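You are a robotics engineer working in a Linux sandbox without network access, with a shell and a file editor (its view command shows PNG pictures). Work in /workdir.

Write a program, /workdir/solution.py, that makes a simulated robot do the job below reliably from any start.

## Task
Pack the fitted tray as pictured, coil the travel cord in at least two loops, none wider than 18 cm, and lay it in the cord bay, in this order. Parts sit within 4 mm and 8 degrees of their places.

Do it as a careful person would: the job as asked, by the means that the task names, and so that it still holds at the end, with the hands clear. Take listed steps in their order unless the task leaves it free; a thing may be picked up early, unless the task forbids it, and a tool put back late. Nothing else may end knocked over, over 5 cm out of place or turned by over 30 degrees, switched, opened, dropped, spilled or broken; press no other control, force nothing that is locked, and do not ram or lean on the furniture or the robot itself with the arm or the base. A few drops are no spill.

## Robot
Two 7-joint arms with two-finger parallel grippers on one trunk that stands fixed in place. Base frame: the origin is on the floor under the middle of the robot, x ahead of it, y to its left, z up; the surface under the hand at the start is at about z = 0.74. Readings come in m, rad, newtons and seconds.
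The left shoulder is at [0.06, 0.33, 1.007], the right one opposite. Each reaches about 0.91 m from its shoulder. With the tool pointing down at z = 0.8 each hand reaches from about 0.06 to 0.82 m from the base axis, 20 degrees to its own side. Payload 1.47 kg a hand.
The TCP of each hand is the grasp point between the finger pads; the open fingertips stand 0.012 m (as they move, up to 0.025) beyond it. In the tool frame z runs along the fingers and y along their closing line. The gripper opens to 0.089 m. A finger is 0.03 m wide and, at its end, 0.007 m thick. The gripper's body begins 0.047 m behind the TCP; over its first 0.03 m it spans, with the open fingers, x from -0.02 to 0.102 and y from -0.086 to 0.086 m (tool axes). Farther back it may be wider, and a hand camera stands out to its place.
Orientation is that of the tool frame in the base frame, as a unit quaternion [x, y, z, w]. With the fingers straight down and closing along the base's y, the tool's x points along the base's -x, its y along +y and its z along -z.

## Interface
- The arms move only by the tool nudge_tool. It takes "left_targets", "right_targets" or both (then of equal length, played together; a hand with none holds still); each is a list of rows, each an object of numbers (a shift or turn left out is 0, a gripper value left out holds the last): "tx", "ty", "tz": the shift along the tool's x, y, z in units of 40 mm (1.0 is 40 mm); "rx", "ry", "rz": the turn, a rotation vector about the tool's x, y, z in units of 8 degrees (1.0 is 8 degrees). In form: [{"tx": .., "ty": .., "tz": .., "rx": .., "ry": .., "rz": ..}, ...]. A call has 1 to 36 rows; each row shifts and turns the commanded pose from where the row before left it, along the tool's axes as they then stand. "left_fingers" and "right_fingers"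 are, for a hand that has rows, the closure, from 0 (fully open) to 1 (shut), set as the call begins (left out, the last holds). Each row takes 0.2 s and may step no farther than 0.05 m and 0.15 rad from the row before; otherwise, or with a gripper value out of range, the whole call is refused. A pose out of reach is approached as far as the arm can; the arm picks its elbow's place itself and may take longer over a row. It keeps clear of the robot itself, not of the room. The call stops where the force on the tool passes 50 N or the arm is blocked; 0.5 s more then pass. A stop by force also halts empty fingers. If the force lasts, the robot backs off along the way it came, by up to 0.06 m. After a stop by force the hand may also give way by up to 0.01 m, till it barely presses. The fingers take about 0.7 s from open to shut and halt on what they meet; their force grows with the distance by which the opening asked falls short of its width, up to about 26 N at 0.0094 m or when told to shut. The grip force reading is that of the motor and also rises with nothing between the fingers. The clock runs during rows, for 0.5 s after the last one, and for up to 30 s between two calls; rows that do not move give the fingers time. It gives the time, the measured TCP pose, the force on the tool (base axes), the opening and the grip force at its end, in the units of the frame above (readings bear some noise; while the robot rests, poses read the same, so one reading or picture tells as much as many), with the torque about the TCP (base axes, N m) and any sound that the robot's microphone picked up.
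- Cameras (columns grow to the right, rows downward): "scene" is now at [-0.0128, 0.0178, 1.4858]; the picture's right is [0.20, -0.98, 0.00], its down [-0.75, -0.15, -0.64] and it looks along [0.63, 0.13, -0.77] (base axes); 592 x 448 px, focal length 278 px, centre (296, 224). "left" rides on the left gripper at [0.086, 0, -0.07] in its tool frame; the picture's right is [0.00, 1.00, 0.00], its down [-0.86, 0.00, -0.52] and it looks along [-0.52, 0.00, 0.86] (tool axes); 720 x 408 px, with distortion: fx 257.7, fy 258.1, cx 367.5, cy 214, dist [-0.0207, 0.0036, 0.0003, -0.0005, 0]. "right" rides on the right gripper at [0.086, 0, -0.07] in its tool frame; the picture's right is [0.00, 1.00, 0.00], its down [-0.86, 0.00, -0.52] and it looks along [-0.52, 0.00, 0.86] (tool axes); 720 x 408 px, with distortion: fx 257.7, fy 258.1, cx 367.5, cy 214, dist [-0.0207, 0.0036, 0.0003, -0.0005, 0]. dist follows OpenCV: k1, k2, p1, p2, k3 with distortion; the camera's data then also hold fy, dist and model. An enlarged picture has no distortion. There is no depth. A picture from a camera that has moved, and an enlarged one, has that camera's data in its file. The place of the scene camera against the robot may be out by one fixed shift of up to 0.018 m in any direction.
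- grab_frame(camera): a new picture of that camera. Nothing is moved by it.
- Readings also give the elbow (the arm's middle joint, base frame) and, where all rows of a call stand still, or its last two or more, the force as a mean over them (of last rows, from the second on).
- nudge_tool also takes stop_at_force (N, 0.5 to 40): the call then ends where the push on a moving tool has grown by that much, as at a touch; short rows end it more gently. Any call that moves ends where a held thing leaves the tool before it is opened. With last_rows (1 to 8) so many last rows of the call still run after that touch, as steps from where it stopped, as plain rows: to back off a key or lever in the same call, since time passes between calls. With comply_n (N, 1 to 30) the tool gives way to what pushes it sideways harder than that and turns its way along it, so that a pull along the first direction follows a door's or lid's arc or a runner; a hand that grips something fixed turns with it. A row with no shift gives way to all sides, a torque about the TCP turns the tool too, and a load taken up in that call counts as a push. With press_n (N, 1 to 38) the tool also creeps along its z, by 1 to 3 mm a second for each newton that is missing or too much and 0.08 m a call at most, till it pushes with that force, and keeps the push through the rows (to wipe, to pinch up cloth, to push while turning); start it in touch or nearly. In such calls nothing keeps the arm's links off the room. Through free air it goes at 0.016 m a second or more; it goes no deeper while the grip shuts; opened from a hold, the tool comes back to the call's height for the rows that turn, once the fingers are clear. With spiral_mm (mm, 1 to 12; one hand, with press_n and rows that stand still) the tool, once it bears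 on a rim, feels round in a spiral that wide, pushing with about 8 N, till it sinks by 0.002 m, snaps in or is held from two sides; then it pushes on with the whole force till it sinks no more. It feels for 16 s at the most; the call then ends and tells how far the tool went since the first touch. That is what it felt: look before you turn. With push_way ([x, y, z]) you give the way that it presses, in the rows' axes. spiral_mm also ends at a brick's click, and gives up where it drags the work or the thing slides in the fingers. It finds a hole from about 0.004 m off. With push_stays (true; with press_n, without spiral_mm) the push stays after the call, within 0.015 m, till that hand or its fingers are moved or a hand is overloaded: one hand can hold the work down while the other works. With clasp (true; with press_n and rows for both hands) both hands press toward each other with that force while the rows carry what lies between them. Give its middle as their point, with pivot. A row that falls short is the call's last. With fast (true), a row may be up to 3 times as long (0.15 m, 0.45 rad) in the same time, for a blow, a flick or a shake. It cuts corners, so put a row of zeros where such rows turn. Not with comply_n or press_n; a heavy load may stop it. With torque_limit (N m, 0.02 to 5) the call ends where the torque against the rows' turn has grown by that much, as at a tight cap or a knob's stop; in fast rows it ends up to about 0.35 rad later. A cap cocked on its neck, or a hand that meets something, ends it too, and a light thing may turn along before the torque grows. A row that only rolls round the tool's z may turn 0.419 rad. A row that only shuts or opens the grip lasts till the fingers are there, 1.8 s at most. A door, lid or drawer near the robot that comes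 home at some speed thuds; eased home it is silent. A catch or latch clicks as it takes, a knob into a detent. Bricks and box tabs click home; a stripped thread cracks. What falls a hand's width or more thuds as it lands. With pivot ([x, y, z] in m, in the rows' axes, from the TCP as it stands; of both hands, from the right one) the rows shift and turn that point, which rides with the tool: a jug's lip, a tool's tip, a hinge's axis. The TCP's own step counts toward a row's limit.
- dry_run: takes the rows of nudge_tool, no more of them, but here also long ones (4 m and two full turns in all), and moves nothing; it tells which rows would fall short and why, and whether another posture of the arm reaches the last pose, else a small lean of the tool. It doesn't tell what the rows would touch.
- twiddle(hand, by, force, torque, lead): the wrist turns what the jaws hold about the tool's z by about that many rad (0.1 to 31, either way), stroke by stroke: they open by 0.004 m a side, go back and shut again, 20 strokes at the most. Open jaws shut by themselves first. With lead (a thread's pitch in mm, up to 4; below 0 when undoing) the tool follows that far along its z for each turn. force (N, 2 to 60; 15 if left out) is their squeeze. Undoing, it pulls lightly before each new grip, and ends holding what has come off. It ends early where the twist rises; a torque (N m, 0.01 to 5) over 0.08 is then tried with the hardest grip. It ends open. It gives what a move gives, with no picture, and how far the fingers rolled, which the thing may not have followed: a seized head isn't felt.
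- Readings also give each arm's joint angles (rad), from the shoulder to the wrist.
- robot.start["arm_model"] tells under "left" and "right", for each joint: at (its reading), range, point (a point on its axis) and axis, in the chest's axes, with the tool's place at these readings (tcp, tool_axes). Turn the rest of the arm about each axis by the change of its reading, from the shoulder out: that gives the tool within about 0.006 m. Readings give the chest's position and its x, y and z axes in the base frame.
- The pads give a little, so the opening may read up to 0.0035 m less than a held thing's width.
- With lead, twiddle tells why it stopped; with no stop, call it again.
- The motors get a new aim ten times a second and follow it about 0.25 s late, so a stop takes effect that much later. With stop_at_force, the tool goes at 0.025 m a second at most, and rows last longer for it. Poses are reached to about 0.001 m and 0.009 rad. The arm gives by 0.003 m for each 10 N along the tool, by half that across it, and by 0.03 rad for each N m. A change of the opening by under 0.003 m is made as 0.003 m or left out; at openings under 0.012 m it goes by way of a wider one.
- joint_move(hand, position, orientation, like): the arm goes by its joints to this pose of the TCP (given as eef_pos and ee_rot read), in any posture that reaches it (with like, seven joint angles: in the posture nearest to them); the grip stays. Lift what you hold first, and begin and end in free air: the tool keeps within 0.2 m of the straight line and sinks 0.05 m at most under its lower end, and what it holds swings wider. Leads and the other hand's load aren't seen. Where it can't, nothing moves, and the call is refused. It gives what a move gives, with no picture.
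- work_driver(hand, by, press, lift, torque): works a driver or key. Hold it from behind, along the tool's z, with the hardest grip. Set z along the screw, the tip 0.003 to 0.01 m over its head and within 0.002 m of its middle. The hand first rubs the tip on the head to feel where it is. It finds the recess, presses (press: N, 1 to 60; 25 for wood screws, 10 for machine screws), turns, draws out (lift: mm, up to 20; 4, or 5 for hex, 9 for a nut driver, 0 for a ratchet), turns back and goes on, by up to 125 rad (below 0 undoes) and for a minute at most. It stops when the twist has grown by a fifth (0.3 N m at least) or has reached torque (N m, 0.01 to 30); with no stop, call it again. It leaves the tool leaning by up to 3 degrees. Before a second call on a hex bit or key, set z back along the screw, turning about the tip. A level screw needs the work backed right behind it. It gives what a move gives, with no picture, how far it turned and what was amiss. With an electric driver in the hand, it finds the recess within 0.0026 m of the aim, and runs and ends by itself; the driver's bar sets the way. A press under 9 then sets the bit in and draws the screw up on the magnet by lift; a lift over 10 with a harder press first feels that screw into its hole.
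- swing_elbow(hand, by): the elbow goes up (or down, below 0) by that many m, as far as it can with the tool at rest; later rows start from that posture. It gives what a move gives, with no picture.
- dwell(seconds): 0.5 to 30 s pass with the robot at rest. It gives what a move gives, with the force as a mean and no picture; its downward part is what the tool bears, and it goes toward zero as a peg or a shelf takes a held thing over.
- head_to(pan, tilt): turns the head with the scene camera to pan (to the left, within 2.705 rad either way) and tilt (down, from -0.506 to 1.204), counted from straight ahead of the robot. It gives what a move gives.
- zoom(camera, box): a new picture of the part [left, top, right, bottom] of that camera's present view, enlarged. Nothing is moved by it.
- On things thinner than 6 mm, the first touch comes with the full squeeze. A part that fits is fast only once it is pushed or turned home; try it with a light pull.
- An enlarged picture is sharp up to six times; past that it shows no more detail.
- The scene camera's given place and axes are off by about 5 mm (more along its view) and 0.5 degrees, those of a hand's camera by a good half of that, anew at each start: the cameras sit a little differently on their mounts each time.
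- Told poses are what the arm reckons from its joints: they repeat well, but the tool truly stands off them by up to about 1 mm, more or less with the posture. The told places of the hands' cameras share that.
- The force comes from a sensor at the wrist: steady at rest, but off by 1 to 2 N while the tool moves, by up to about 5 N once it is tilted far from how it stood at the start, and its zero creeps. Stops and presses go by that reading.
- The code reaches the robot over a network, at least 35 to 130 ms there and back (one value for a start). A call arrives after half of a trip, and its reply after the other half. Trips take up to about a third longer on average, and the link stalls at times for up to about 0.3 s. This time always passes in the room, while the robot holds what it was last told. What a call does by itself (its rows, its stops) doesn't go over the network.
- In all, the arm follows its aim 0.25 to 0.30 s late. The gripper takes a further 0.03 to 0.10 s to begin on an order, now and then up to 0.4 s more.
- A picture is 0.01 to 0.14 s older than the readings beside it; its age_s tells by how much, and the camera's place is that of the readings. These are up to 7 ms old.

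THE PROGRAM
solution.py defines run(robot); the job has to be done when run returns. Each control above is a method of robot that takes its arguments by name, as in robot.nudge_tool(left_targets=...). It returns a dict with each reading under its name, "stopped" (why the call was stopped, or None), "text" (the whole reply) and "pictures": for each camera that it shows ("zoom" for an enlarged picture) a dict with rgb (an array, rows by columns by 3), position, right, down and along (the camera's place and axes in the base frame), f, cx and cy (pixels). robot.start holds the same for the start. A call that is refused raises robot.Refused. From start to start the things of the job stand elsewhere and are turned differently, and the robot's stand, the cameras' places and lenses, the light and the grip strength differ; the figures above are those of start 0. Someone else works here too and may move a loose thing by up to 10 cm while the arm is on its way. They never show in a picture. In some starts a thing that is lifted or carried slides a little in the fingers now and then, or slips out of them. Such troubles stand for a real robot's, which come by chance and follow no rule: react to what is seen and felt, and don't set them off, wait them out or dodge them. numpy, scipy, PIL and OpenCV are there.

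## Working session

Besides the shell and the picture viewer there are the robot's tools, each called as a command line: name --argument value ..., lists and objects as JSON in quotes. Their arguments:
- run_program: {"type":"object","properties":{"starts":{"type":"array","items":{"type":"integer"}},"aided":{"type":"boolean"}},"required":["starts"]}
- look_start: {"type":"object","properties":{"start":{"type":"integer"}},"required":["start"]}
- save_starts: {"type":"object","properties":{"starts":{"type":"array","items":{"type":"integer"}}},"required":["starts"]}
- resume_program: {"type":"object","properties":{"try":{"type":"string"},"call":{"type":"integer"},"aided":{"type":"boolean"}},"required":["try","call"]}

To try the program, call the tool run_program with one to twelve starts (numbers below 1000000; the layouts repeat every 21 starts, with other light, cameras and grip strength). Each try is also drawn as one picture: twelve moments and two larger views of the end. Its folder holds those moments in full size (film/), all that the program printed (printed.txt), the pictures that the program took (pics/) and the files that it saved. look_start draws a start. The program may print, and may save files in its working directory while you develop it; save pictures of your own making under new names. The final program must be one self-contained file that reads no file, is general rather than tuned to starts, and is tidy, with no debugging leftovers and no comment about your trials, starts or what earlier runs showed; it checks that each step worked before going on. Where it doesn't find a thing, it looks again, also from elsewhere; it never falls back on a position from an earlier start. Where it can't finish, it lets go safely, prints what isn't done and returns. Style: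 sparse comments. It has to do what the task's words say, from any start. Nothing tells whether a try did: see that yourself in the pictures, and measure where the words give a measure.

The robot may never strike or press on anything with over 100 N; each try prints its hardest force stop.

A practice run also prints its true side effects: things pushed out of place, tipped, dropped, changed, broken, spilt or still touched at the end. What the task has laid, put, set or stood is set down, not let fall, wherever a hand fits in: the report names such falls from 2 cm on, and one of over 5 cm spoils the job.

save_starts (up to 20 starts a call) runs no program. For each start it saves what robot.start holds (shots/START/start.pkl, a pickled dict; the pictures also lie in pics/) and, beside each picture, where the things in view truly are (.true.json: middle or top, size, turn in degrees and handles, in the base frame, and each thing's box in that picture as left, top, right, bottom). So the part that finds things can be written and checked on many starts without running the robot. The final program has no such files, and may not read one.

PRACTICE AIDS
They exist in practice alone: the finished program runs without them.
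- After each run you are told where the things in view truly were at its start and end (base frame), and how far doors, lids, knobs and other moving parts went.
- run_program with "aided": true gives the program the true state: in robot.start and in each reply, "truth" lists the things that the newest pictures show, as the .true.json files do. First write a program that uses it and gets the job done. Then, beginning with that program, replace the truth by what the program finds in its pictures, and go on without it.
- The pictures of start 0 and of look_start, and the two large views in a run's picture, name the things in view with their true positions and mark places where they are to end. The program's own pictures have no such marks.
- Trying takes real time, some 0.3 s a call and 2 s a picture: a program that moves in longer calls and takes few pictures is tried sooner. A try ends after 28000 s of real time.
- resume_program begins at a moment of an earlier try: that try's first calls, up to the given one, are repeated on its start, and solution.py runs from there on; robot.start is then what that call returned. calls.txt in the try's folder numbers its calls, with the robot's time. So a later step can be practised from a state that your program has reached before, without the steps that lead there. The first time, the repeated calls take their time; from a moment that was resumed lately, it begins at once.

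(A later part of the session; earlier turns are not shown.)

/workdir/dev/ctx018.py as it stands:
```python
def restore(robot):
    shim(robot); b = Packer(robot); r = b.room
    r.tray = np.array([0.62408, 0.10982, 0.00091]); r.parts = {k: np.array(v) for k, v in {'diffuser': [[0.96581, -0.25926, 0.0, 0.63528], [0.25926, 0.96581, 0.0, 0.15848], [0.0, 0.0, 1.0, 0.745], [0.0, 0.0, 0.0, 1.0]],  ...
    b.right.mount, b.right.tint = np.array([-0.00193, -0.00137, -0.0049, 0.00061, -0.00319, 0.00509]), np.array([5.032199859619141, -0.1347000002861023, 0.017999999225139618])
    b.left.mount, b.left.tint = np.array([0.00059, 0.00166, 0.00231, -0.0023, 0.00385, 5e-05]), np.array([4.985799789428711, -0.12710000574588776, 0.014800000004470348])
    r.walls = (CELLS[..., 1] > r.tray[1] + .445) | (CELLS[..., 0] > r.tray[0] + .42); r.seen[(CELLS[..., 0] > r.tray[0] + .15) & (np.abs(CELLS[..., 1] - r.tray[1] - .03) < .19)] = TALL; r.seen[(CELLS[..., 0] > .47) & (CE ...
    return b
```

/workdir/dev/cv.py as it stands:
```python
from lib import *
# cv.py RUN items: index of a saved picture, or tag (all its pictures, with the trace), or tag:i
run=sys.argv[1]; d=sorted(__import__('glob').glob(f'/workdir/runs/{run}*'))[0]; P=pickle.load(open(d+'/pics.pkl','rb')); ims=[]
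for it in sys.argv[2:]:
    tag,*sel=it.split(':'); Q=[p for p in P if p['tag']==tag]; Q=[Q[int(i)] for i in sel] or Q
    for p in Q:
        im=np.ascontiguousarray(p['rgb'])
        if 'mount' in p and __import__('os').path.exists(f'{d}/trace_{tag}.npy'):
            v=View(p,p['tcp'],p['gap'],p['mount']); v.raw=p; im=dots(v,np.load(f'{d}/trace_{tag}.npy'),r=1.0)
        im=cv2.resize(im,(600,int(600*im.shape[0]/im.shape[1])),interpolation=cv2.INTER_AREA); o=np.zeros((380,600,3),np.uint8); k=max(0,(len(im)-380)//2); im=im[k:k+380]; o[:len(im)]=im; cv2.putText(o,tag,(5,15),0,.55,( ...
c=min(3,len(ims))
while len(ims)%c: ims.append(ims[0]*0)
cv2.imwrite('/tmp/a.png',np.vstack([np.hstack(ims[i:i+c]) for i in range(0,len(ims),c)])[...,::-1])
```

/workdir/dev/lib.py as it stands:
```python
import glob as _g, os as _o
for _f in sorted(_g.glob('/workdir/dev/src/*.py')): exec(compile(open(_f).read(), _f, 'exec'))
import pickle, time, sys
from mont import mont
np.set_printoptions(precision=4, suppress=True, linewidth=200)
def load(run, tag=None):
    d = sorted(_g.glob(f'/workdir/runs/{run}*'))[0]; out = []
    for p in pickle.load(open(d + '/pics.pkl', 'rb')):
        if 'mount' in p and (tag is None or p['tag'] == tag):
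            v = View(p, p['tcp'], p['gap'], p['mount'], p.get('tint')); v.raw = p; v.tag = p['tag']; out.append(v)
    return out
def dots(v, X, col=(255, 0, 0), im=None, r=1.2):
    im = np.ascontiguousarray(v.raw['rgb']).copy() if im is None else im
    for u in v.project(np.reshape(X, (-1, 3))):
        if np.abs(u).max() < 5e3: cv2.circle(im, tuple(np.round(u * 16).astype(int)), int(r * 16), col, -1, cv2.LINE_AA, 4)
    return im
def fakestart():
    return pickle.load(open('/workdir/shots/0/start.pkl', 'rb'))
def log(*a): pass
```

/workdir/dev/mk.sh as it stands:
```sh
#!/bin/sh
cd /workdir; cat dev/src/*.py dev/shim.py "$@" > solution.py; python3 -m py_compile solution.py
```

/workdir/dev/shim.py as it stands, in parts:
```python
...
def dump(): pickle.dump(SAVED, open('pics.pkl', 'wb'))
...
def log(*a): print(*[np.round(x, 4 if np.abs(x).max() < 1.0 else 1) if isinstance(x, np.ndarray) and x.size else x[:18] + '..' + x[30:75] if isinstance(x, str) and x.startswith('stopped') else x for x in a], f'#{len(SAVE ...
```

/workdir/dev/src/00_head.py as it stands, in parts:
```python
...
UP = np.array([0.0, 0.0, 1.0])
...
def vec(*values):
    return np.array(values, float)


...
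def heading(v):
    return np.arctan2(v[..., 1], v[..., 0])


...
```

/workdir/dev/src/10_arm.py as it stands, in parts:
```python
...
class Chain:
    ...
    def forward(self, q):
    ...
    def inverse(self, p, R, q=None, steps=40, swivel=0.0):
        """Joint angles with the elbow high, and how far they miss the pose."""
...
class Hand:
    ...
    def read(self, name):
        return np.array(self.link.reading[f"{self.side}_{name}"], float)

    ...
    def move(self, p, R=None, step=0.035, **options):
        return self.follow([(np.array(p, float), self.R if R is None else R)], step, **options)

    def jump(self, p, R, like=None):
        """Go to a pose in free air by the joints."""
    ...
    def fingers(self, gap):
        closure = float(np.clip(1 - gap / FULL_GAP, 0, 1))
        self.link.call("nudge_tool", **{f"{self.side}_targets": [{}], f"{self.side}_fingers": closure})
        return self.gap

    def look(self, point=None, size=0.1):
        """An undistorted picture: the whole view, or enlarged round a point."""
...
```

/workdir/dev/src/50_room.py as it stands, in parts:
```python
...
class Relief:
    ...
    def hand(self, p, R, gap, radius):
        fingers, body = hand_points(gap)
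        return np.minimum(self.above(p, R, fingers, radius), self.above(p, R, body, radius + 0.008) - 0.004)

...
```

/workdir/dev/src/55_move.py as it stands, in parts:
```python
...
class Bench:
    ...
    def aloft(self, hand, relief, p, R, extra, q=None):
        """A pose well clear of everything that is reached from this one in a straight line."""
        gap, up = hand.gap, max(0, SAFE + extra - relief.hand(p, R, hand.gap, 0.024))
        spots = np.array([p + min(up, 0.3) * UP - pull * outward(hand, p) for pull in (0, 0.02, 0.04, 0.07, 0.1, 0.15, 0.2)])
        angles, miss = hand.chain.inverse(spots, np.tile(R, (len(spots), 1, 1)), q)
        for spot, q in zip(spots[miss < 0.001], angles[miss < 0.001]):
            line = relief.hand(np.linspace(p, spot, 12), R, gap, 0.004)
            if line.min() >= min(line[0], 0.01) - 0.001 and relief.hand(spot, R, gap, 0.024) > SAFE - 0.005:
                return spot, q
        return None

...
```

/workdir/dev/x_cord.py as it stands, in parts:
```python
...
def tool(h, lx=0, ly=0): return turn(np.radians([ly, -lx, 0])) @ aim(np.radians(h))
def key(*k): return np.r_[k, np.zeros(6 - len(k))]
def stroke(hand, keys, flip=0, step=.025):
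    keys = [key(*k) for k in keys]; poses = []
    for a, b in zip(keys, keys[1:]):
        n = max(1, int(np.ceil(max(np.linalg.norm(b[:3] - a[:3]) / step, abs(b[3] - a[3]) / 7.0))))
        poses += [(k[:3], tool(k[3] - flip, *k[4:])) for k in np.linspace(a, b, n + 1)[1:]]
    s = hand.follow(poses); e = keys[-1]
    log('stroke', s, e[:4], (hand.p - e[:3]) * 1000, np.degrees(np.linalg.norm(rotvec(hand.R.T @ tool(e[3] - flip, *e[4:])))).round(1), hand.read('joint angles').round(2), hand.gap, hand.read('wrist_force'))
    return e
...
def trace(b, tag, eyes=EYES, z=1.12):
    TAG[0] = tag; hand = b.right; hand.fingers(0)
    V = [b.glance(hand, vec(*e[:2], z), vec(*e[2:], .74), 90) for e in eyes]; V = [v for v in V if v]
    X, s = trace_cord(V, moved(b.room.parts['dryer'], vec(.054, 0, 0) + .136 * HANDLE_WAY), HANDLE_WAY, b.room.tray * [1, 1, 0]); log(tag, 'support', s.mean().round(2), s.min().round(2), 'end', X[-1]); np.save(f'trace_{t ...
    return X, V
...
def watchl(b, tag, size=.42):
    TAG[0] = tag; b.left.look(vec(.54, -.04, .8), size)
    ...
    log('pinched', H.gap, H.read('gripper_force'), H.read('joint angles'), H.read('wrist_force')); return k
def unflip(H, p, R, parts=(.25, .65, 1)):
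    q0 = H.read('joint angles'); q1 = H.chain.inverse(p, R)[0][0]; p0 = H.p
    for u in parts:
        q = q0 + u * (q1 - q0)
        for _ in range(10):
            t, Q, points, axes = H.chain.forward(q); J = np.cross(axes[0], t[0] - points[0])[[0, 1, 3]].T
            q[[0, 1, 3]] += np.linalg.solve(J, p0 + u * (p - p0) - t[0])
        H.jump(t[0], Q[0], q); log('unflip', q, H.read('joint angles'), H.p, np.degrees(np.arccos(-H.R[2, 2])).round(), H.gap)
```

```bash
cd /workdir && cat runs/023_start1/log.txt; python3 dev/cv.py 023 pinch w:0:1
```

```text
d support 0.68 0.57 end [ 0.3531 -0.171   0.7483] #4
crossing d 0.005 s0 0.71 s1 1.02 p [ 0.403 -0.117  0.743] a0 -41.999 a1 -154.481 #4
flipped [[ 0.3  0.3  0.4  1.8  3.  -1.1  2.4]] [0.0006] #4
touch stopped in row 11 ..: the force on the tool changed by as much as [ 0.0987 -0.368   0.3234] 0.0719 [0.  0.1 0.1] #6
0.062 0.0621 0.35351867812161153 [0.2 0.1 0.5] #6
0.053 0.0531 0.41517386120115685 [-0.5 -0.2  0. ] #6
0.044 0.0441 0.4106307355215 [-0.4 -0.2  1. ] #6
0.034 0.0328 1.54009174319647 [-0.4  0.2 -0.1] #7
0.024 0.0235 0.4087930225450398 [-0.5  0.7  1.9] #7
0.014 0.0139 0.37821782365499157 [-2.4  0.5  3.7] #7
0.0 0.0064 0.44667316756097364 [-0.6 -0.5  2.7] #8
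pinched 0.0061 7.8 [ 0.3  0.6  0.3  1.9  2.8 -0.7  2.5] [-0.4 -0.4  2.8] #9
stroke None [  0.4  -0.1   0.8 -98.2] [-1.   0.4 -0.5] 0.4 [ 0.3  0.5  0.4  1.9  2.9 -0.8  2.5] 0.0061 [0.1 0.  0.2] #9
stroke None [  0.4  -0.2   0.9 -85. ] [ 0.6  1.1 -0.5] 0.4 [-0.1  0.4  0.5  1.9  2.9 -0.9  2.1] 0.0061 [-0.2  0.  -0.3] #10
unflip [ 0.3  0.   0.4  2.4  2.2 -0.5  2.1] [ 0.2  0.   0.6  2.4  2.2 -0.5  2.1] [ 0.4454 -0.1842  0.8841] 32.0 0.0061 #11Traceback (most recent call last):
  File "/workdir/dev/cv.py", line 5, in <module>
    tag,*sel=it.split(':'); Q=[p for p in P if p['tag']==tag]; Q=[Q[int(i)] for i in sel] or Q
                                                                  ~^^^^^^^^
IndexError: list index out of range
```

View /tmp/a.png

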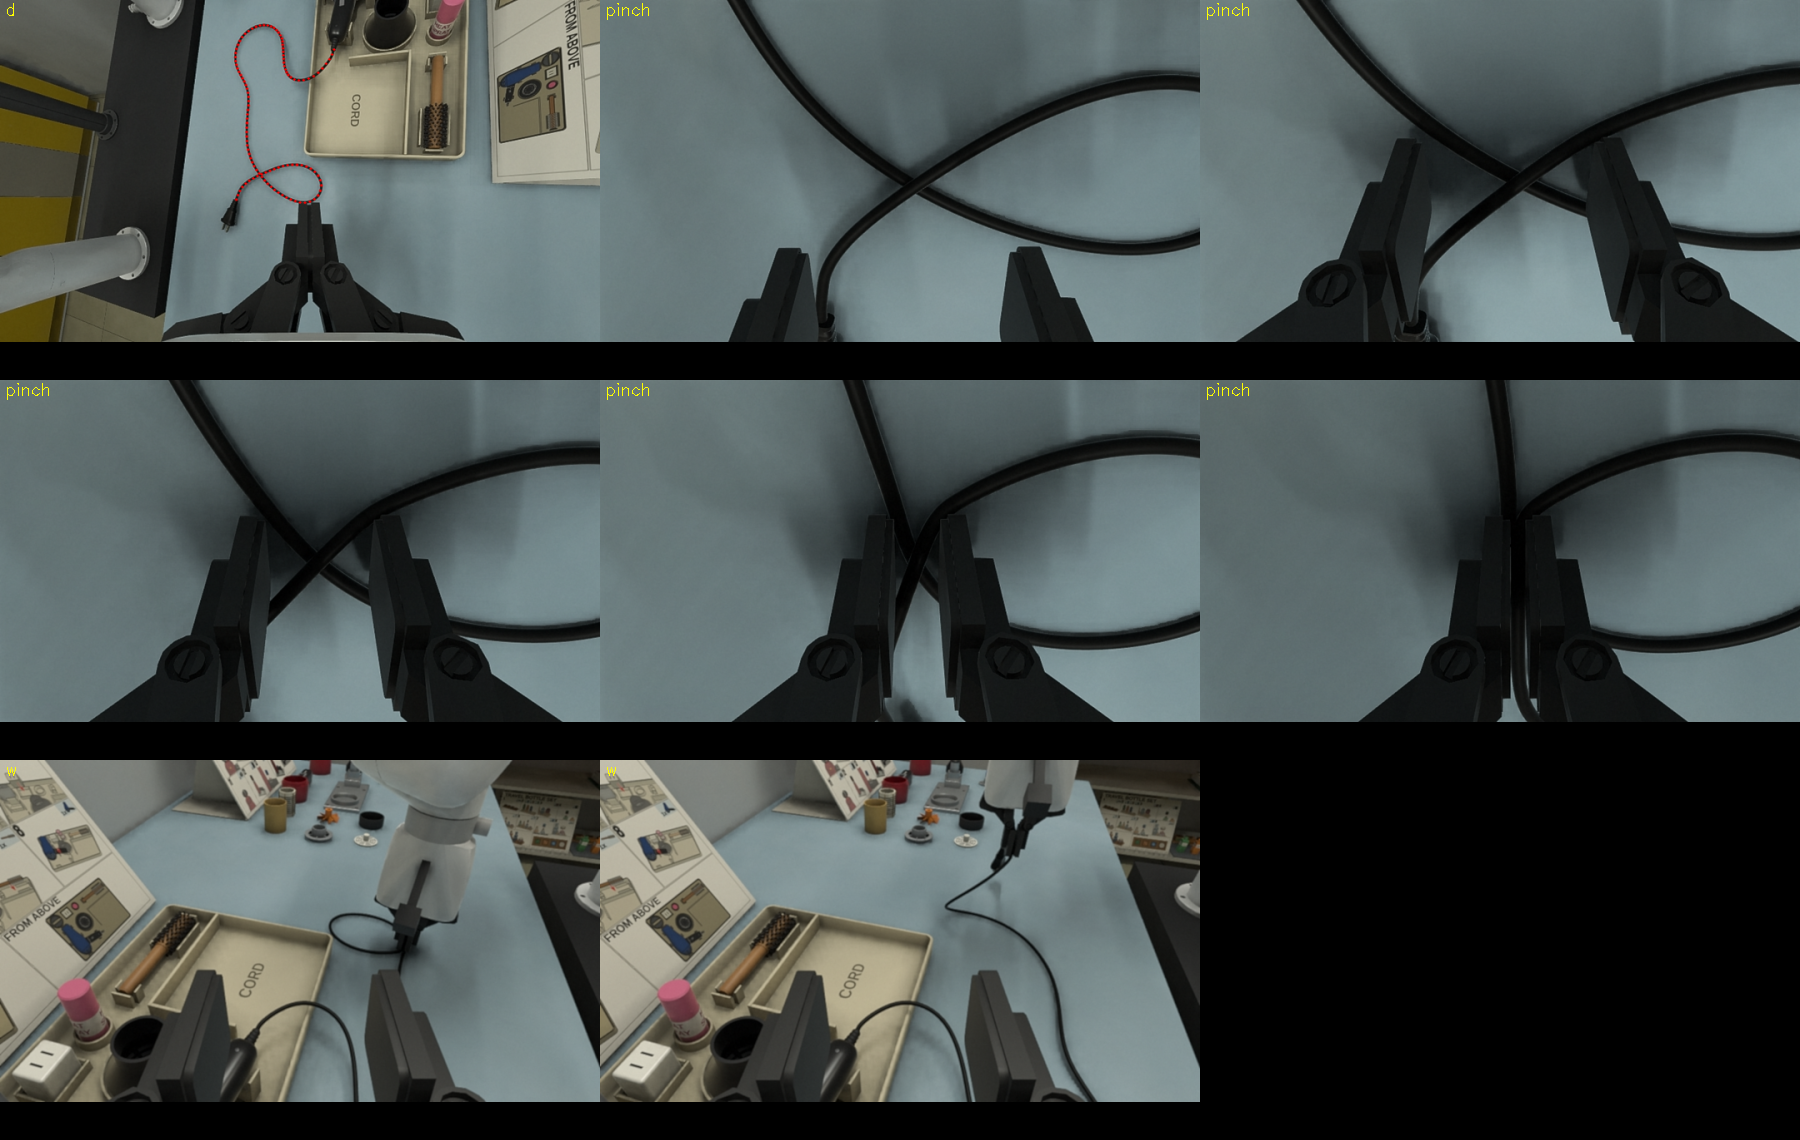

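```bash
cd /workdir && python3 dev/cv.py 023 pinch:1:2:3:4:5 w:0
```

```text
(no output)
```

View /tmp/a.png

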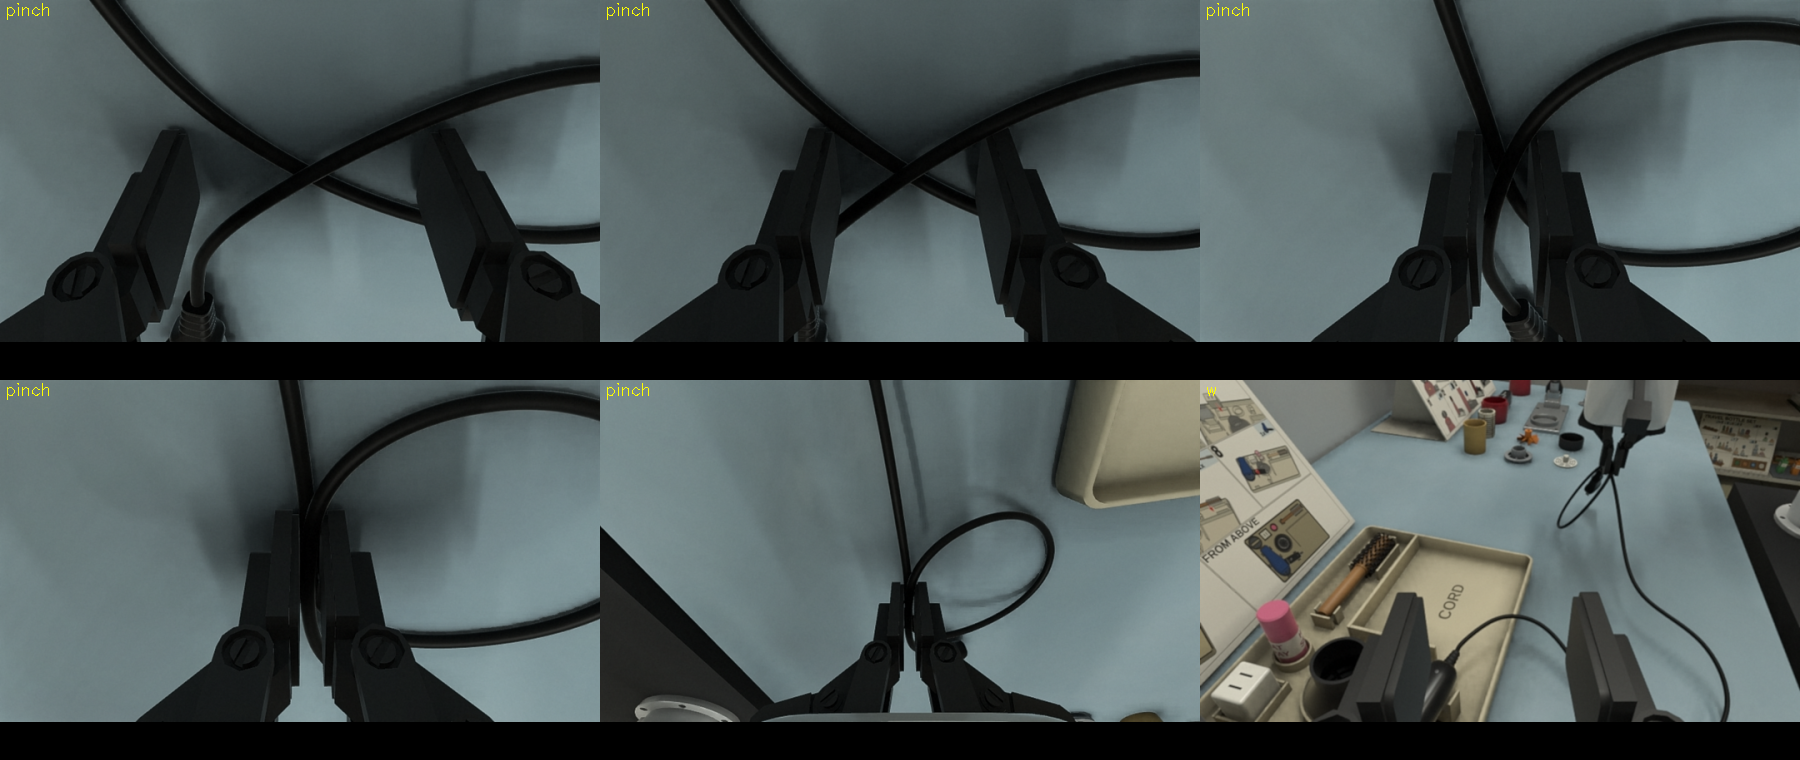

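```bash
cd /workdir && cat > dev/e_p4.py <<'E'
def run(robot):
    b = restore(robot); H, L = b.right, b.left
    try:
        log(H.read('gripper_force'), H.gap)
        r = robot.nudge_tool(right_targets=[{}, {}, {}], right_fingers=0.999); log(r['right_gripper_force'], r['right_finger_gap'])
        r = robot.nudge_tool(right_targets=[{}, {}, {}], right_fingers=1.0); log(r['right_gripper_force'], r['right_finger_gap'])
        p, R = vec(.52, -.17, .90), tool(75 - 180)
        q0 = H.read('joint angles'); q1 = H.chain.inverse(p, R)[0][0]; p0 = H.p
        for u in (.1, .2, .3, .4, .5, .6, .7, .8, .9, 1):
            q = q0 + u * (q1 - q0)
            for _ in range(10):
                t, Q, points, axes = H.chain.forward(q); J = np.cross(axes[0], t[0] - points[0])[[0, 1, 3]].T
                q[[0, 1, 3]] += np.linalg.solve(J, p0 + u * (p - p0) - t[0])
            try: H.jump(t[0], Q[0], q); ok = 'ok'
            except Trouble as t: ok = str(t)
            log(u, ok, str(q.round(2)), str(H.read('joint angles').round(2)), H.p, np.degrees(np.arccos(-H.R[2, 2])).round(), H.gap, H.read('gripper_force'))
        watchl(b, 'w')
    except Trouble as t: print('gave up', t)
    finally: dump()
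E
sh dev/mk.sh dev/ctx018.py dev/x_cord.py dev/e_p4.py; tail -22 runs/023_start1/calls.txt | tr '\n' ';'
```

```text
392 662.9 s nudge_tool;393 664.3 s nudge_tool;394 664.4 s zoom;395 665.1 s nudge_tool;396 667.9 s nudge_tool;397 668.0 s zoom;398 669.3 s nudge_tool;399 670.1 s nudge_tool;400 671.1 s nudge_tool;401 671.1 s zoom;402 672.5 s nudge_tool;403 673.8 s nudge_tool;404 674.6 s nudge_tool;405 674.7 s zoom;406 676.0 s nudge_tool;407 676.1 s zoom;408 676.9 s nudge_tool;409 677.9 s nudge_tool;410 678.0 s zoom;411 680.3 s nudge_tool;412 680.4 s zoom;413 682.2 s joint_move;
```

resume_program --try "023_start1" --call 413 --aided true

```text
start 1: the program ran to its end; ended at 695 s after 13 calls; force stops 0; side effects: ds cord is still touched; picture: runs/024_start1/film.png
truly, at the start (base frame, m): blue travel dryer middle [0.731, 0.453, 0.761], turned -92.0 degrees; diffuser bowl middle [0.622, -0.186, 0.768], turned -131.0 degrees; styling nozzle middle [0.857, -0.168, 0.767], turned 81.0 degrees; plug adapter middle [0.474, -0.304, 0.76], turned -165.0 degrees; heat spray middle [0.68, -0.355, 0.775], turned -170.0 degrees; round brush middle [0.755, -0.218, 0.755], turned -90.0 degrees; heat spray cap middle [0.633, -0.273, 0.752], turned 91.0 degrees; travel cord middle [0.511, 0.257, 0.743]; cord bay top [0.586, 0.012, 0.745], turned -90.0 degrees; motor carrier middle [0.6, -0.43, 0.752], turned -90.0 degrees; lint filter middle [0.5, -0.44, 0.749], turned -90.0 degrees; fitted tray middle [0.625, 0.11, 0.762], turned -90.0 degrees; mica sleeve middle [0.7, -0.44, 0.771], turned -90.0 degrees; travel dryer plug middle [0.464, -0.223, 0.748], turned -180.0 degrees; fan rotor middle [0.6, -0.53, 0.753], turned -90.0 degrees; filter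 cap middle [0.5, -0.53, 0.752], turned -90.0 degrees
truly, at the end (base frame, m): blue travel dryer middle [0.595, 0.197, 0.781], turned -89.0 degrees; diffuser bowl middle [0.635, 0.159, 0.773], turned -116.0 degrees; styling nozzle middle [0.716, 0.26, 0.772], turned 90.0 degrees; plug adapter middle [0.715, 0.194, 0.765], turned -90.0 degrees; heat spray middle [0.715, 0.138, 0.78], turned -112.0 degrees; round brush middle [0.712, 0.013, 0.761], turned -90.0 degrees; heat spray cap middle [0.715, 0.138, 0.807], turned 120.0 degrees; travel cord middle [0.442, -0.088, 0.784]; cord bay top [0.586, 0.012, 0.745], turned -90.0 degrees; travel dryer plug middle [0.546, -0.107, 0.816], turned 60.0 degrees; motor carrier middle [0.6, -0.43, 0.752], turned -90.0 degrees; lint filter middle [0.5, -0.44, 0.749], turned -90.0 degrees; fitted tray middle [0.625, 0.11, 0.762], turned -90.0 degrees; mica sleeve middle [0.7, -0.44, 0.771], turned -90.0 degrees; filter cap middle [0.5, -0.53, 0.752], turned -90.0 degrees; fan rotor middle [0.6, -0.53, 0.753], turned -90.0 degrees
```

```bash
cd /workdir && cat runs/024_start1/log.txt
```

```text
3.3 0.0064 #0
3.7 0.0064 #0
3.6 0.0064 #0
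0.1 ok [ 0.22 -0.05  0.5   2.52  1.97 -0.34  2.1 ] [ 0.17 -0.05  0.54  2.51  1.99 -0.34  2.08] [ 0.4528 -0.1816  0.8852] 36.0 0.0064 3.8 #0
0.2 ok [ 0.22 -0.11  0.44  2.6   1.75 -0.2   2.11] [ 0.12 -0.12  0.53  2.59  1.8  -0.19  2.06] [ 0.4602 -0.181   0.8873] 37.0 0.0041 27.7 #0
0.3 ok [ 0.2  -0.15  0.39  2.65  1.53 -0.06  2.12] [ 0.19 -0.15  0.4   2.64  1.58 -0.06  2.07] [ 0.4674 -0.1787  0.8884] 37.0 0.0041 28.1 #0
0.4 ok [ 0.16 -0.17  0.33  2.65  1.31  0.08  2.13] [ 0.14 -0.17  0.36  2.65  1.33  0.08  2.11] [ 0.4751 -0.1776  0.8904] 36.0 0.0041 28.3 #0
0.5 ok [ 0.13 -0.16  0.28  2.62  1.09  0.22  2.13] [ 0.07 -0.17  0.33  2.62  1.1   0.23  2.13] [ 0.4823 -0.1768  0.892 ] 34.0 0.0041 27.5 #0
0.6 ok [ 0.11 -0.13  0.22  2.56  0.87  0.36  2.14] [ 0.02 -0.14  0.31  2.56  0.9   0.37  2.13] [ 0.4901 -0.1746  0.893 ] 30.0 0.0041 27.9 #0
0.7 ok [ 0.11 -0.08  0.17  2.47  0.66  0.5   2.15] [-0.02 -0.08  0.3   2.46  0.68  0.51  2.13] [ 0.4981 -0.1741  0.8947] 25.0 0.0041 28.1 #0
0.8 ok [ 0.15 -0.02  0.11  2.35  0.44  0.65  2.15] [-0.04 -0.02  0.3   2.35  0.44  0.65  2.15] [ 0.5049 -0.1724  0.897 ] 19.0 0.0041 27.4 #0
0.9 ok [0.23 0.05 0.06 2.22 0.22 0.79 2.16] [-0.02  0.06  0.3   2.22  0.2   0.78  2.18] [ 0.5124 -0.1707  0.8979] 11.0 0.0041 27.9 #0
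1 ok [ 0.33  0.13 -0.    2.08  0.    0.93  2.17] [0.33 0.14 0.   2.08 0.   0.93 2.16] [ 0.5207 -0.1703  0.8995] 0.0 0.0041 28.0 #0
```

```bash
cd /workdir
cat > dev/e_p4.py <<'E'
def run(robot):
    b = restore(robot); R, L = b.right, b.left
    try:
        k = key(.52, -.17, .90, 75); watchl(b, 'w'); R.look()
        for keys in ([(.604, .029, .938, 152, -8, -2)], [(.479, -.002, .91, 142, -15, -4)], [(.56, .049, .921, 280, -4, 0)], [(.483, .056, .821, 355, -3, -1)], [(.555, -.045, .776, 385, -2.6, -1.3)]):
            k = stroke(R, [k, *keys], 180, .02); watchl(b, 'w')
        R.fingers(.012); R.fingers(.02); R.move(R.p - .04 * R.R[:, 2], step=.005); R.move(R.p + .12 * UP); watchl(b, 'w')
        trace(b, 'e', ((.56, -.08, .586, .012), (.5, .05, .586, .012), (.66, .0, .586, .012), (.55, .1, .586, .012)), 1.0)
    except Trouble as t: print('gave up', t)
    finally: dump()
E
sh dev/mk.sh dev/ctx018.py dev/x_cord.py dev/e_p4.py; tail -1 runs/024_start1/calls.txt
```

```text
426 695.2 s zoom
```

resume_program --try "024_start1" --call 425 --aided true

```text
start 1: the program crashed; ended at 721 s after 19 calls; force stops 0; side effects: none; picture: runs/025_start1/film.png
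truly, at the start (base frame, m): blue travel dryer middle [0.731, 0.453, 0.761], turned -92.0 degrees; diffuser bowl middle [0.622, -0.186, 0.768], turned -131.0 degrees; styling nozzle middle [0.857, -0.168, 0.767], turned 81.0 degrees; plug adapter middle [0.474, -0.304, 0.76], turned -165.0 degrees; heat spray middle [0.68, -0.355, 0.775], turned -170.0 degrees; round brush middle [0.755, -0.218, 0.755], turned -90.0 degrees; heat spray cap middle [0.633, -0.273, 0.752], turned 91.0 degrees; travel cord middle [0.511, 0.257, 0.743]; cord bay top [0.586, 0.012, 0.745], turned -90.0 degrees; motor carrier middle [0.6, -0.43, 0.752], turned -90.0 degrees; lint filter middle [0.5, -0.44, 0.749], turned -90.0 degrees; fitted tray middle [0.625, 0.11, 0.762], turned -90.0 degrees; mica sleeve middle [0.7, -0.44, 0.771], turned -90.0 degrees; travel dryer plug middle [0.464, -0.223, 0.748], turned -180.0 degrees; fan rotor middle [0.6, -0.53, 0.753], turned -90.0 degrees; filter cap middle [0.5, -0.53, 0.752], turned -90.0 degrees
truly, at the end (base frame, m): blue travel dryer middle [0.596, 0.197, 0.781], turned -88.0 degrees; diffuser bowl middle [0.635, 0.159, 0.773], turned -116.0 degrees; styling nozzle middle [0.716, 0.26, 0.772], turned 90.0 degrees; plug adapter middle [0.715, 0.194, 0.765], turned -90.0 degrees; heat spray middle [0.715, 0.138, 0.78], turned -112.0 degrees; round brush middle [0.712, 0.013, 0.761], turned -90.0 degrees; heat spray cap middle [0.715, 0.138, 0.807], turned 120.0 degrees; travel cord middle [0.474, 0.04, 0.772]; cord bay top [0.586, 0.012, 0.745], turned -90.0 degrees; travel dryer plug middle [0.533, -0.046, 0.759], turned -132.0 degrees; fitted tray middle [0.625, 0.11, 0.762], turned -90.0 degrees; packing leaflet middle [0.882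, 0.104, 0.873], turned -88.0 degrees; motor carrier middle [0.6, -0.43, 0.752], turned -90.0 degrees; lint filter middle [0.5, -0.44, 0.749], turned -90.0 degrees
solution.py:1270: RuntimeWarning: Mean of empty slice.
  picks = np.argsort((prior + 2 * (1 - seen.mean(0))).ravel())[:8 * beam]
  ret = ret.dtype.type(ret / rcount)
Traceback (most recent call last):
  File "solution.py", line 1389, in run
    trace(b, 'e', ((.56, -.08, .586, .012), (.5, .05, .586, .012), (.66, .0, .586, .012), (.55, .1, .586, .012)), 1.0)
    ~~~~~^^^^^^^^^^^^^^^^^^^^^^^^^^^^^^^^^^^^^^^^^^^^^^^^^^^^^^^^^^^^^^^^^^^^^^^^^^^^^^^^^^^^^^^^^^^^^^^^^^^^^^^^^^^^^
  File "solution.py", line 1333, in trace
    X, s = trace_cord(V, moved(b.room.parts['dryer'], vec(.054, 0, 0) + .136 * HANDLE_WAY), HANDLE_WAY, b.room.tray * [1, 1, 0]); log(tag, 'support', s.mean().round(2), s.min().round(2), 'end', X[-1]); np.save(f'trace_{tag}.npy', X)
           ~~~~~~~~~~^^^^^^^^^^^^^^^^^^^^^^^^^^^^^^^^^^^^^^^^^^^^^^^^^^^^^^^^^^^^^^^^^^^^^^^^^^^^^^^^^^^^^^^^^^^^^^^^^^^^^^^^^^^
  File "solution.py", line 1274, in trace_cord
    seen = seen[:, i, j]
           ~~~~^^^^^^^^^
IndexError: too many indices for array: array is 1-dimensional, but 3 were indexed
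```

```bash
cd /workdir && cut -c1-150 runs/025_start1/log.txt; python3 dev/cv.py 025 w e:0
```

```text
stroke None [  0.6   0.    0.9 152. ] [-0.5  0.5  0.1] 0.2 [ 0.5  0.9  0.2  0.8 -0.1  1.6  1.1] 0.0041 [-0.2 -0.4 -0.3] #2
stroke None [  0.5  -0.    0.9 142. ] [-0.3  0.6  0.1] 0.2 [ 0.4  0.5  0.2  1.6 -0.   1.4  1.3] 0.0041 [ 0.2 -0.3 -0.1] #3
stroke None [  0.6   0.    0.9 280. ] [0.1 0.3 0.4] 0.6 [ 0.2  0.7  0.6  1.3 -0.4  1.3 -0.9] 0.0041 [-0.4 -0.3 -0.1] #4
stroke None [  0.5   0.1   0.8 355. ] [-0.7  0.5  0.6] 0.4 [ 0.1  0.7  0.8  1.7 -0.6  1.1 -2. ] 0.0041 [ 0.  -0.5  1. ] #5
stroke None [  0.6  -0.    0.8 385. ] [ 0.5  0.4 -0.1] 0.4 [-0.2  0.9  0.9  1.7 -0.7  1.  -2.6] 0.0041 [-0.3  1.4  2.5] #6
via park: there is no clear way for the right hand #8
glance: there is no clear way for the right hand #8
via park: there is no clear way for the right hand #8
glance: there is no clear way for the right hand #8
via park: there is no clear way for the right hand #8
glance: there is no clear way for the right hand #8
via park: there is no clear way for the right hand #8
glance: there is no clear way for the right hand #8
via park: there is no clear way for the right hand #8
glance: there is no clear way for the right hand #8
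via park: there is no clear way for the right hand #8
glance: there is no clear way for the right hand #8
via park: there is no clear way for the right hand #8
glance: there is no clear way for the right hand #8
via park: there is no clear way for the right hand #8
glance: there is no clear way for the right hand #8Traceback (most recent call last):
  File "/workdir/dev/cv.py", line 5, in <module>
    tag,*sel=it.split(':'); Q=[p for p in P if p['tag']==tag]; Q=[Q[int(i)] for i in sel] or Q
                                                                  ~^^^^^^^^
IndexError: list index out of range
```

View /tmp/a.png

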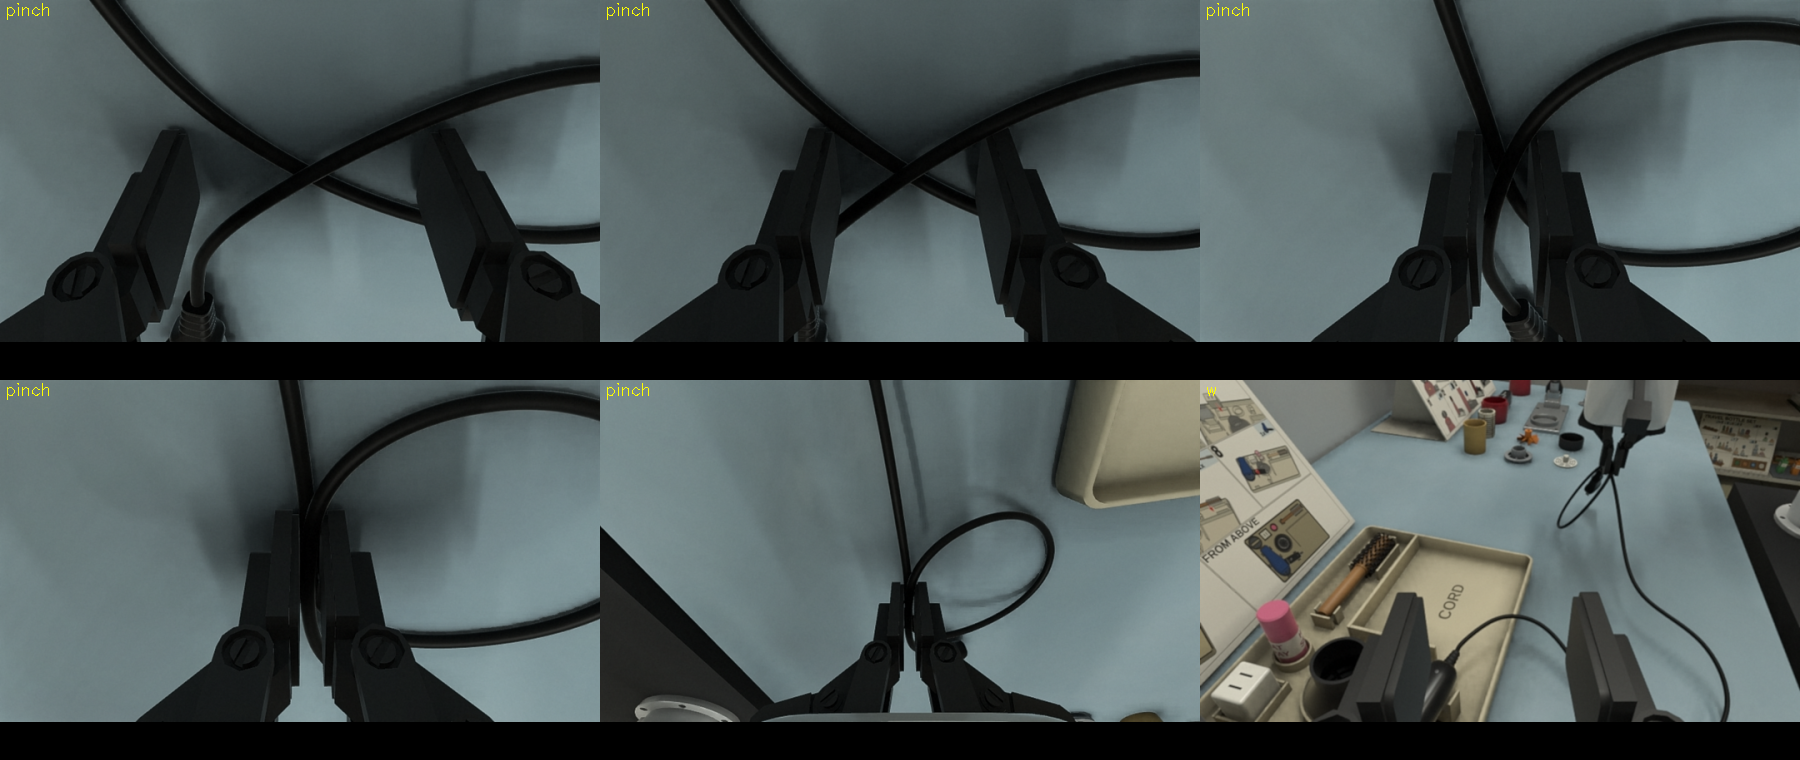

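```bash
cd /workdir && sed -i 's/Q=\[Q\[int(i)\] for i in sel\] or Q/Q=[Q[int(i)] for i in sel if int(i)<len(Q)] if sel else Q/; s/^run=sys.argv\[1\];/__import__("os").system("rm -f \/tmp\/a.png"); run=sys.argv[1];/' dev/cv.py && python3 dev/cv.py 025 w
```

```text
(no output)
```

View /tmp/a.png

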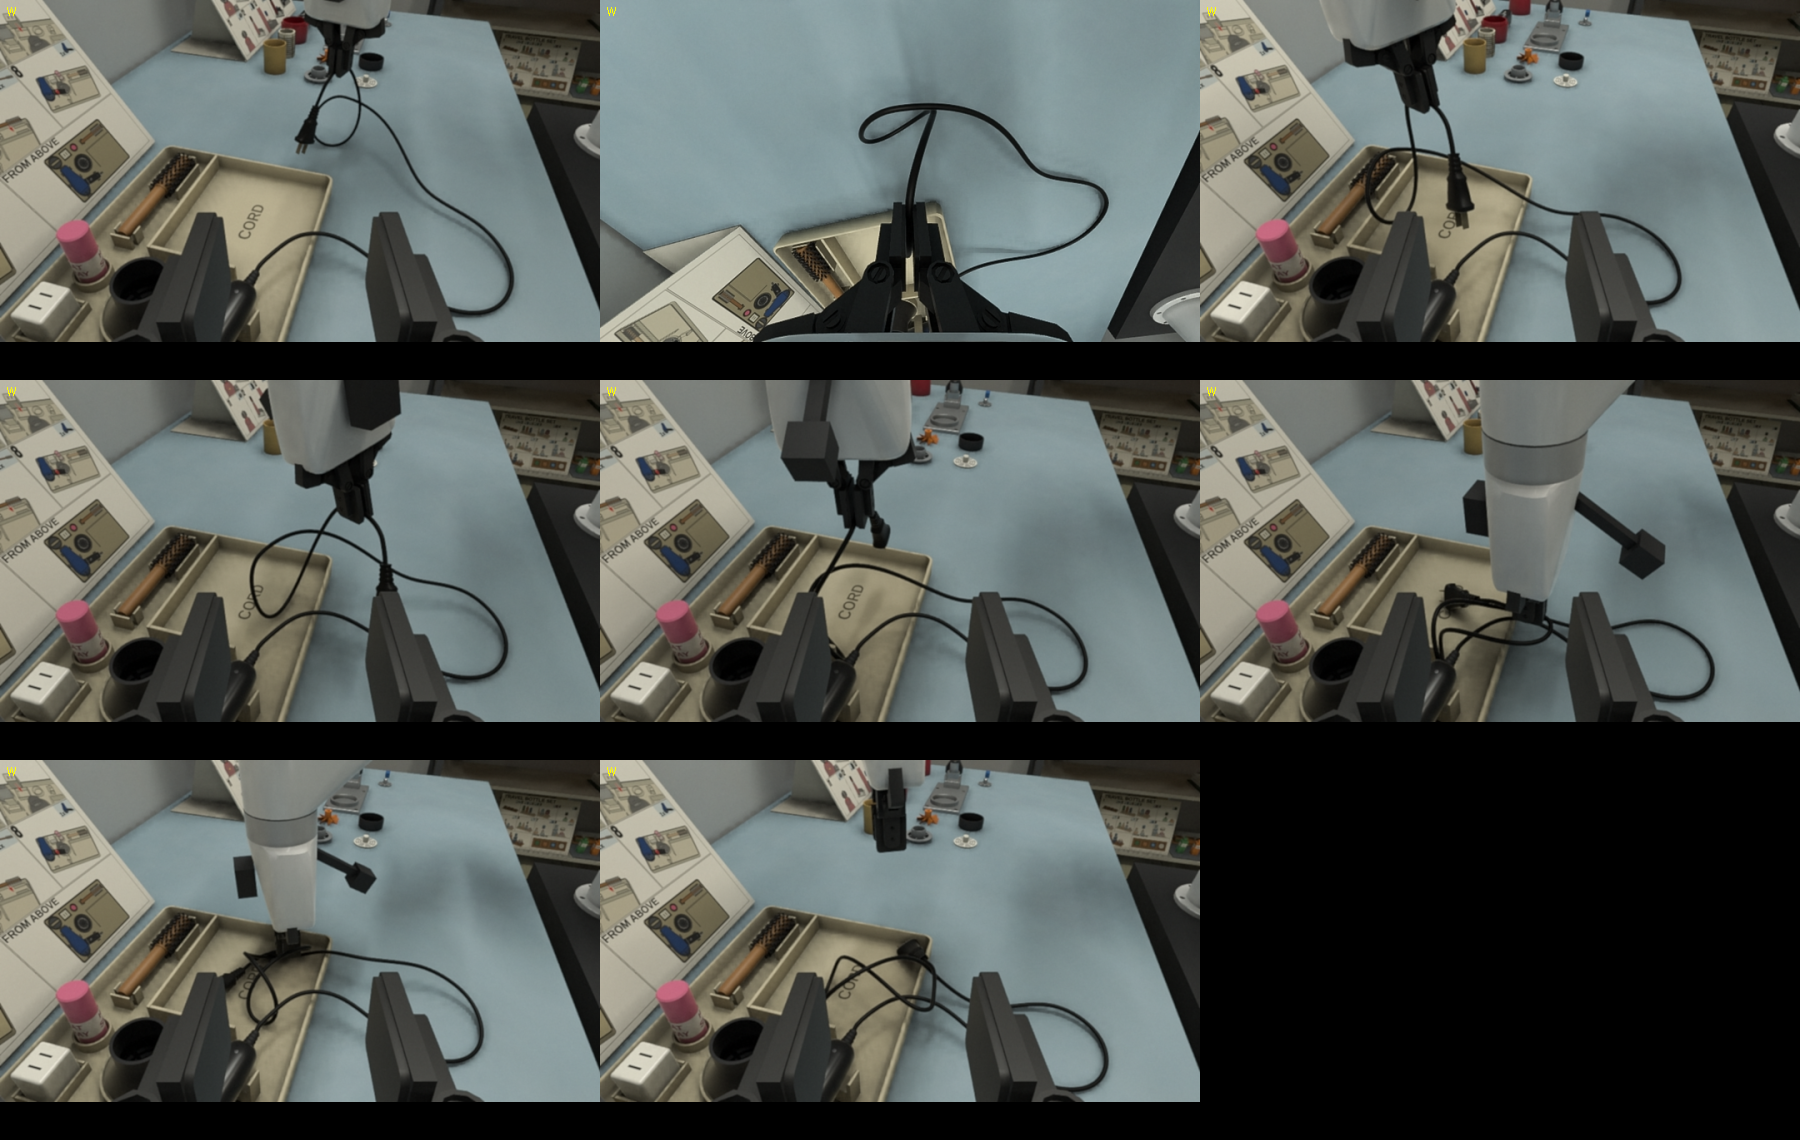

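```bash
cd /workdir && python3 - <<'E'
import re
p='dev/src/55_move.py'; s=open(p).read()
s=s.replace("angles, miss = hand.chain.inverse(spots, np.tile(R, (len(spots), 1, 1)), q)","angles, miss = hand.chain.inverse(spots, np.tile(R, (len(spots), 1, 1)), q, swivel=0 if q is None else q[2])")
open(p,'w').write(s)
p='dev/x_cord.py'; s=open(p).read()
s=s.replace("parts=(.25, .65, 1)","parts=np.linspace(0, 1, 11)[1:]").replace("; log('unflip', q, H.read('joint angles'), H.p, np.degrees(np.arccos(-H.R[2, 2])).round(), H.gap)","; log('unflip', H.gap, H.read('gripper_force'))")
open(p,'w').write(s)
E
cat > dev/e_p4.py <<'E'
def run(robot):
    b = restore(robot); R, L = b.right, b.left
    try:
        TAG[0] = 'w'
        for _ in range(3):
            R.fingers(R.gap + .0032); log(R.gap, R.read('gripper_force')); R.fingers(0); log(R.gap, R.read('gripper_force'), R.read('wrist_force'))
            if R.read('gripper_force') > 20: break
        R.look(R.p + .025 * R.R[:, 2], .05)
        k = key(*R.p, np.degrees(heading(R.R[:, 0])) - 180)
        k = stroke(R, [k, k + key(0, 0, .04)], 180); R.look(R.p + .025 * R.R[:, 2], .05); k = stroke(R, [k, (.42, -.19, .88, -85)], 180); watchl(b, 'w')
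        k = key(.52, -.17, .90, 75); unflip(R, k[:3], tool(k[3] - 180)); watchl(b, 'w')
        for keys in ([(.604, .029, .938, 152, -8, -2)], [(.479, -.002, .91, 142, -15, -4), (.56, .049, .921, 280, -4, 0)], [(.483, .056, .821, 355, -3, -1)], [(.555, -.045, .776, 385, -2.6, -1.3)]):
            k = stroke(R, [k, *keys], 180, .02); watchl(b, 'w')
        R.fingers(.012); R.fingers(.02); R.move(R.p - .04 * R.R[:, 2], step=.005); R.move(R.p + .12 * UP); watchl(b, 'w')
        trace(b, 'e', ((.56, -.08, .586, .012), (.5, .05, .586, .012), (.66, .0, .586, .012), (.55, .1, .586, .012)), 1.0)
    except Trouble as t: print('gave up', t)
    finally: dump()
E
sh dev/mk.sh dev/ctx018.py dev/x_cord.py dev/e_p4.py
```

```text
(no output)
```

resume_program --try "023_start1" --call 406 --aided true

```text
start 1: the program ran to its end; ended at 727 s after 41 calls; force stops 0; side effects: none; picture: runs/026_start1/film.png
truly, at the start (base frame, m): blue travel dryer middle [0.731, 0.453, 0.761], turned -92.0 degrees; diffuser bowl middle [0.622, -0.186, 0.768], turned -131.0 degrees; styling nozzle middle [0.857, -0.168, 0.767], turned 81.0 degrees; plug adapter middle [0.474, -0.304, 0.76], turned -165.0 degrees; heat spray middle [0.68, -0.355, 0.775], turned -170.0 degrees; round brush middle [0.755, -0.218, 0.755], turned -90.0 degrees; heat spray cap middle [0.633, -0.273, 0.752], turned 91.0 degrees; travel cord middle [0.511, 0.257, 0.743]; cord bay top [0.586, 0.012, 0.745], turned -90.0 degrees; motor carrier middle [0.6, -0.43, 0.752], turned -90.0 degrees; lint filter middle [0.5, -0.44, 0.749], turned -90.0 degrees; fitted tray middle [0.625, 0.11, 0.762], turned -90.0 degrees; mica sleeve middle [0.7, -0.44, 0.771], turned -90.0 degrees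; travel dryer plug middle [0.464, -0.223, 0.748], turned -180.0 degrees; fan rotor middle [0.6, -0.53, 0.753], turned -90.0 degrees; filter cap middle [0.5, -0.53, 0.752], turned -90.0 degrees
truly, at the end (base frame, m): blue travel dryer middle [0.595, 0.196, 0.781], turned -89.0 degrees; diffuser bowl middle [0.635, 0.159, 0.773], turned -116.0 degrees; styling nozzle middle [0.716, 0.26, 0.772], turned 90.0 degrees; plug adapter middle [0.715, 0.194, 0.765], turned -90.0 degrees; heat spray middle [0.715, 0.138, 0.78], turned -112.0 degrees; round brush middle [0.712, 0.013, 0.761], turned -90.0 degrees; heat spray cap middle [0.715, 0.138, 0.807], turned 120.0 degrees; travel cord middle [0.566, -0.031, 0.763]; cord bay top [0.586, 0.012, 0.745], turned -90.0 degrees; travel dryer plug middle [0.606, 0.032, 0.759], turned -28.0 degrees; fitted tray middle [0.625, 0.11, 0.762], turned -90.0 degrees; packing leaflet middle [0.882, 0.104, 0.873], turned -88.0 degrees
```

```bash
cd /workdir && cut -c1-150 runs/026_start1/log.txt; python3 dev/cv.py 026 w
```

```text
0.0099 0.4 #0
0.0049 27.7 [-0.5 -0.3  2.9] #0
stroke None [  0.4  -0.1   0.8 -98.4] [-0.3  0.5 -0.4] 0.2 [ 0.3  0.5  0.4  1.9  2.9 -0.8  2.5] 0.0049 [-0.4  0.1 -0.3] #1
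stroke None [  0.4  -0.2   0.9 -85. ] [-0.4  0.4  0.1] 0.2 [-0.   0.3  0.5  1.9  3.  -0.9  2. ] 0.0049 [-0.8  0.3  0. ] #2
unflip 0.0049 28.1 #3
unflip 0.0049 27.9 #3
unflip 0.0049 27.4 #3
unflip 0.0049 27.2 #3
unflip 0.0049 27.6 #3
unflip 0.0049 28.3 #3
unflip 0.0049 27.1 #3
unflip 0.0049 28.0 #3
unflip 0.0049 27.6 #3
unflip 0.0049 27.4 #3
stroke None [  0.6   0.    0.9 152. ] [-0.7  0.1  0.1] 0.1 [ 0.5  0.9  0.2  0.8 -0.1  1.6  1.1] 0.0049 [-0.3 -0.3 -0.2] #4
stroke None [  0.6   0.    0.9 280. ] [-0.2  0.2  0.3] 0.2 [ 0.2  0.7  0.6  1.3 -0.3  1.3 -0.9] 0.0049 [-0.2 -0.2  0.1] #5
stroke None [  0.5   0.1   0.8 355. ] [ 0.6 -0.6  0.3] 0.4 [ 0.   0.7  0.8  1.7 -0.6  1.  -2. ] 0.0049 [ 0.5 -0.9  0.7] #6
stroke None [  0.6  -0.    0.8 385. ] [-0.8 -0.2 -0.2] 0.2 [-0.2  0.8  0.9  1.7 -0.7  1.  -2.6] 0.0049 [0.  0.2 0.7] #7
e support 0.53 0.45 end [ 0.4309 -0.9691  0.742 ] #13
```

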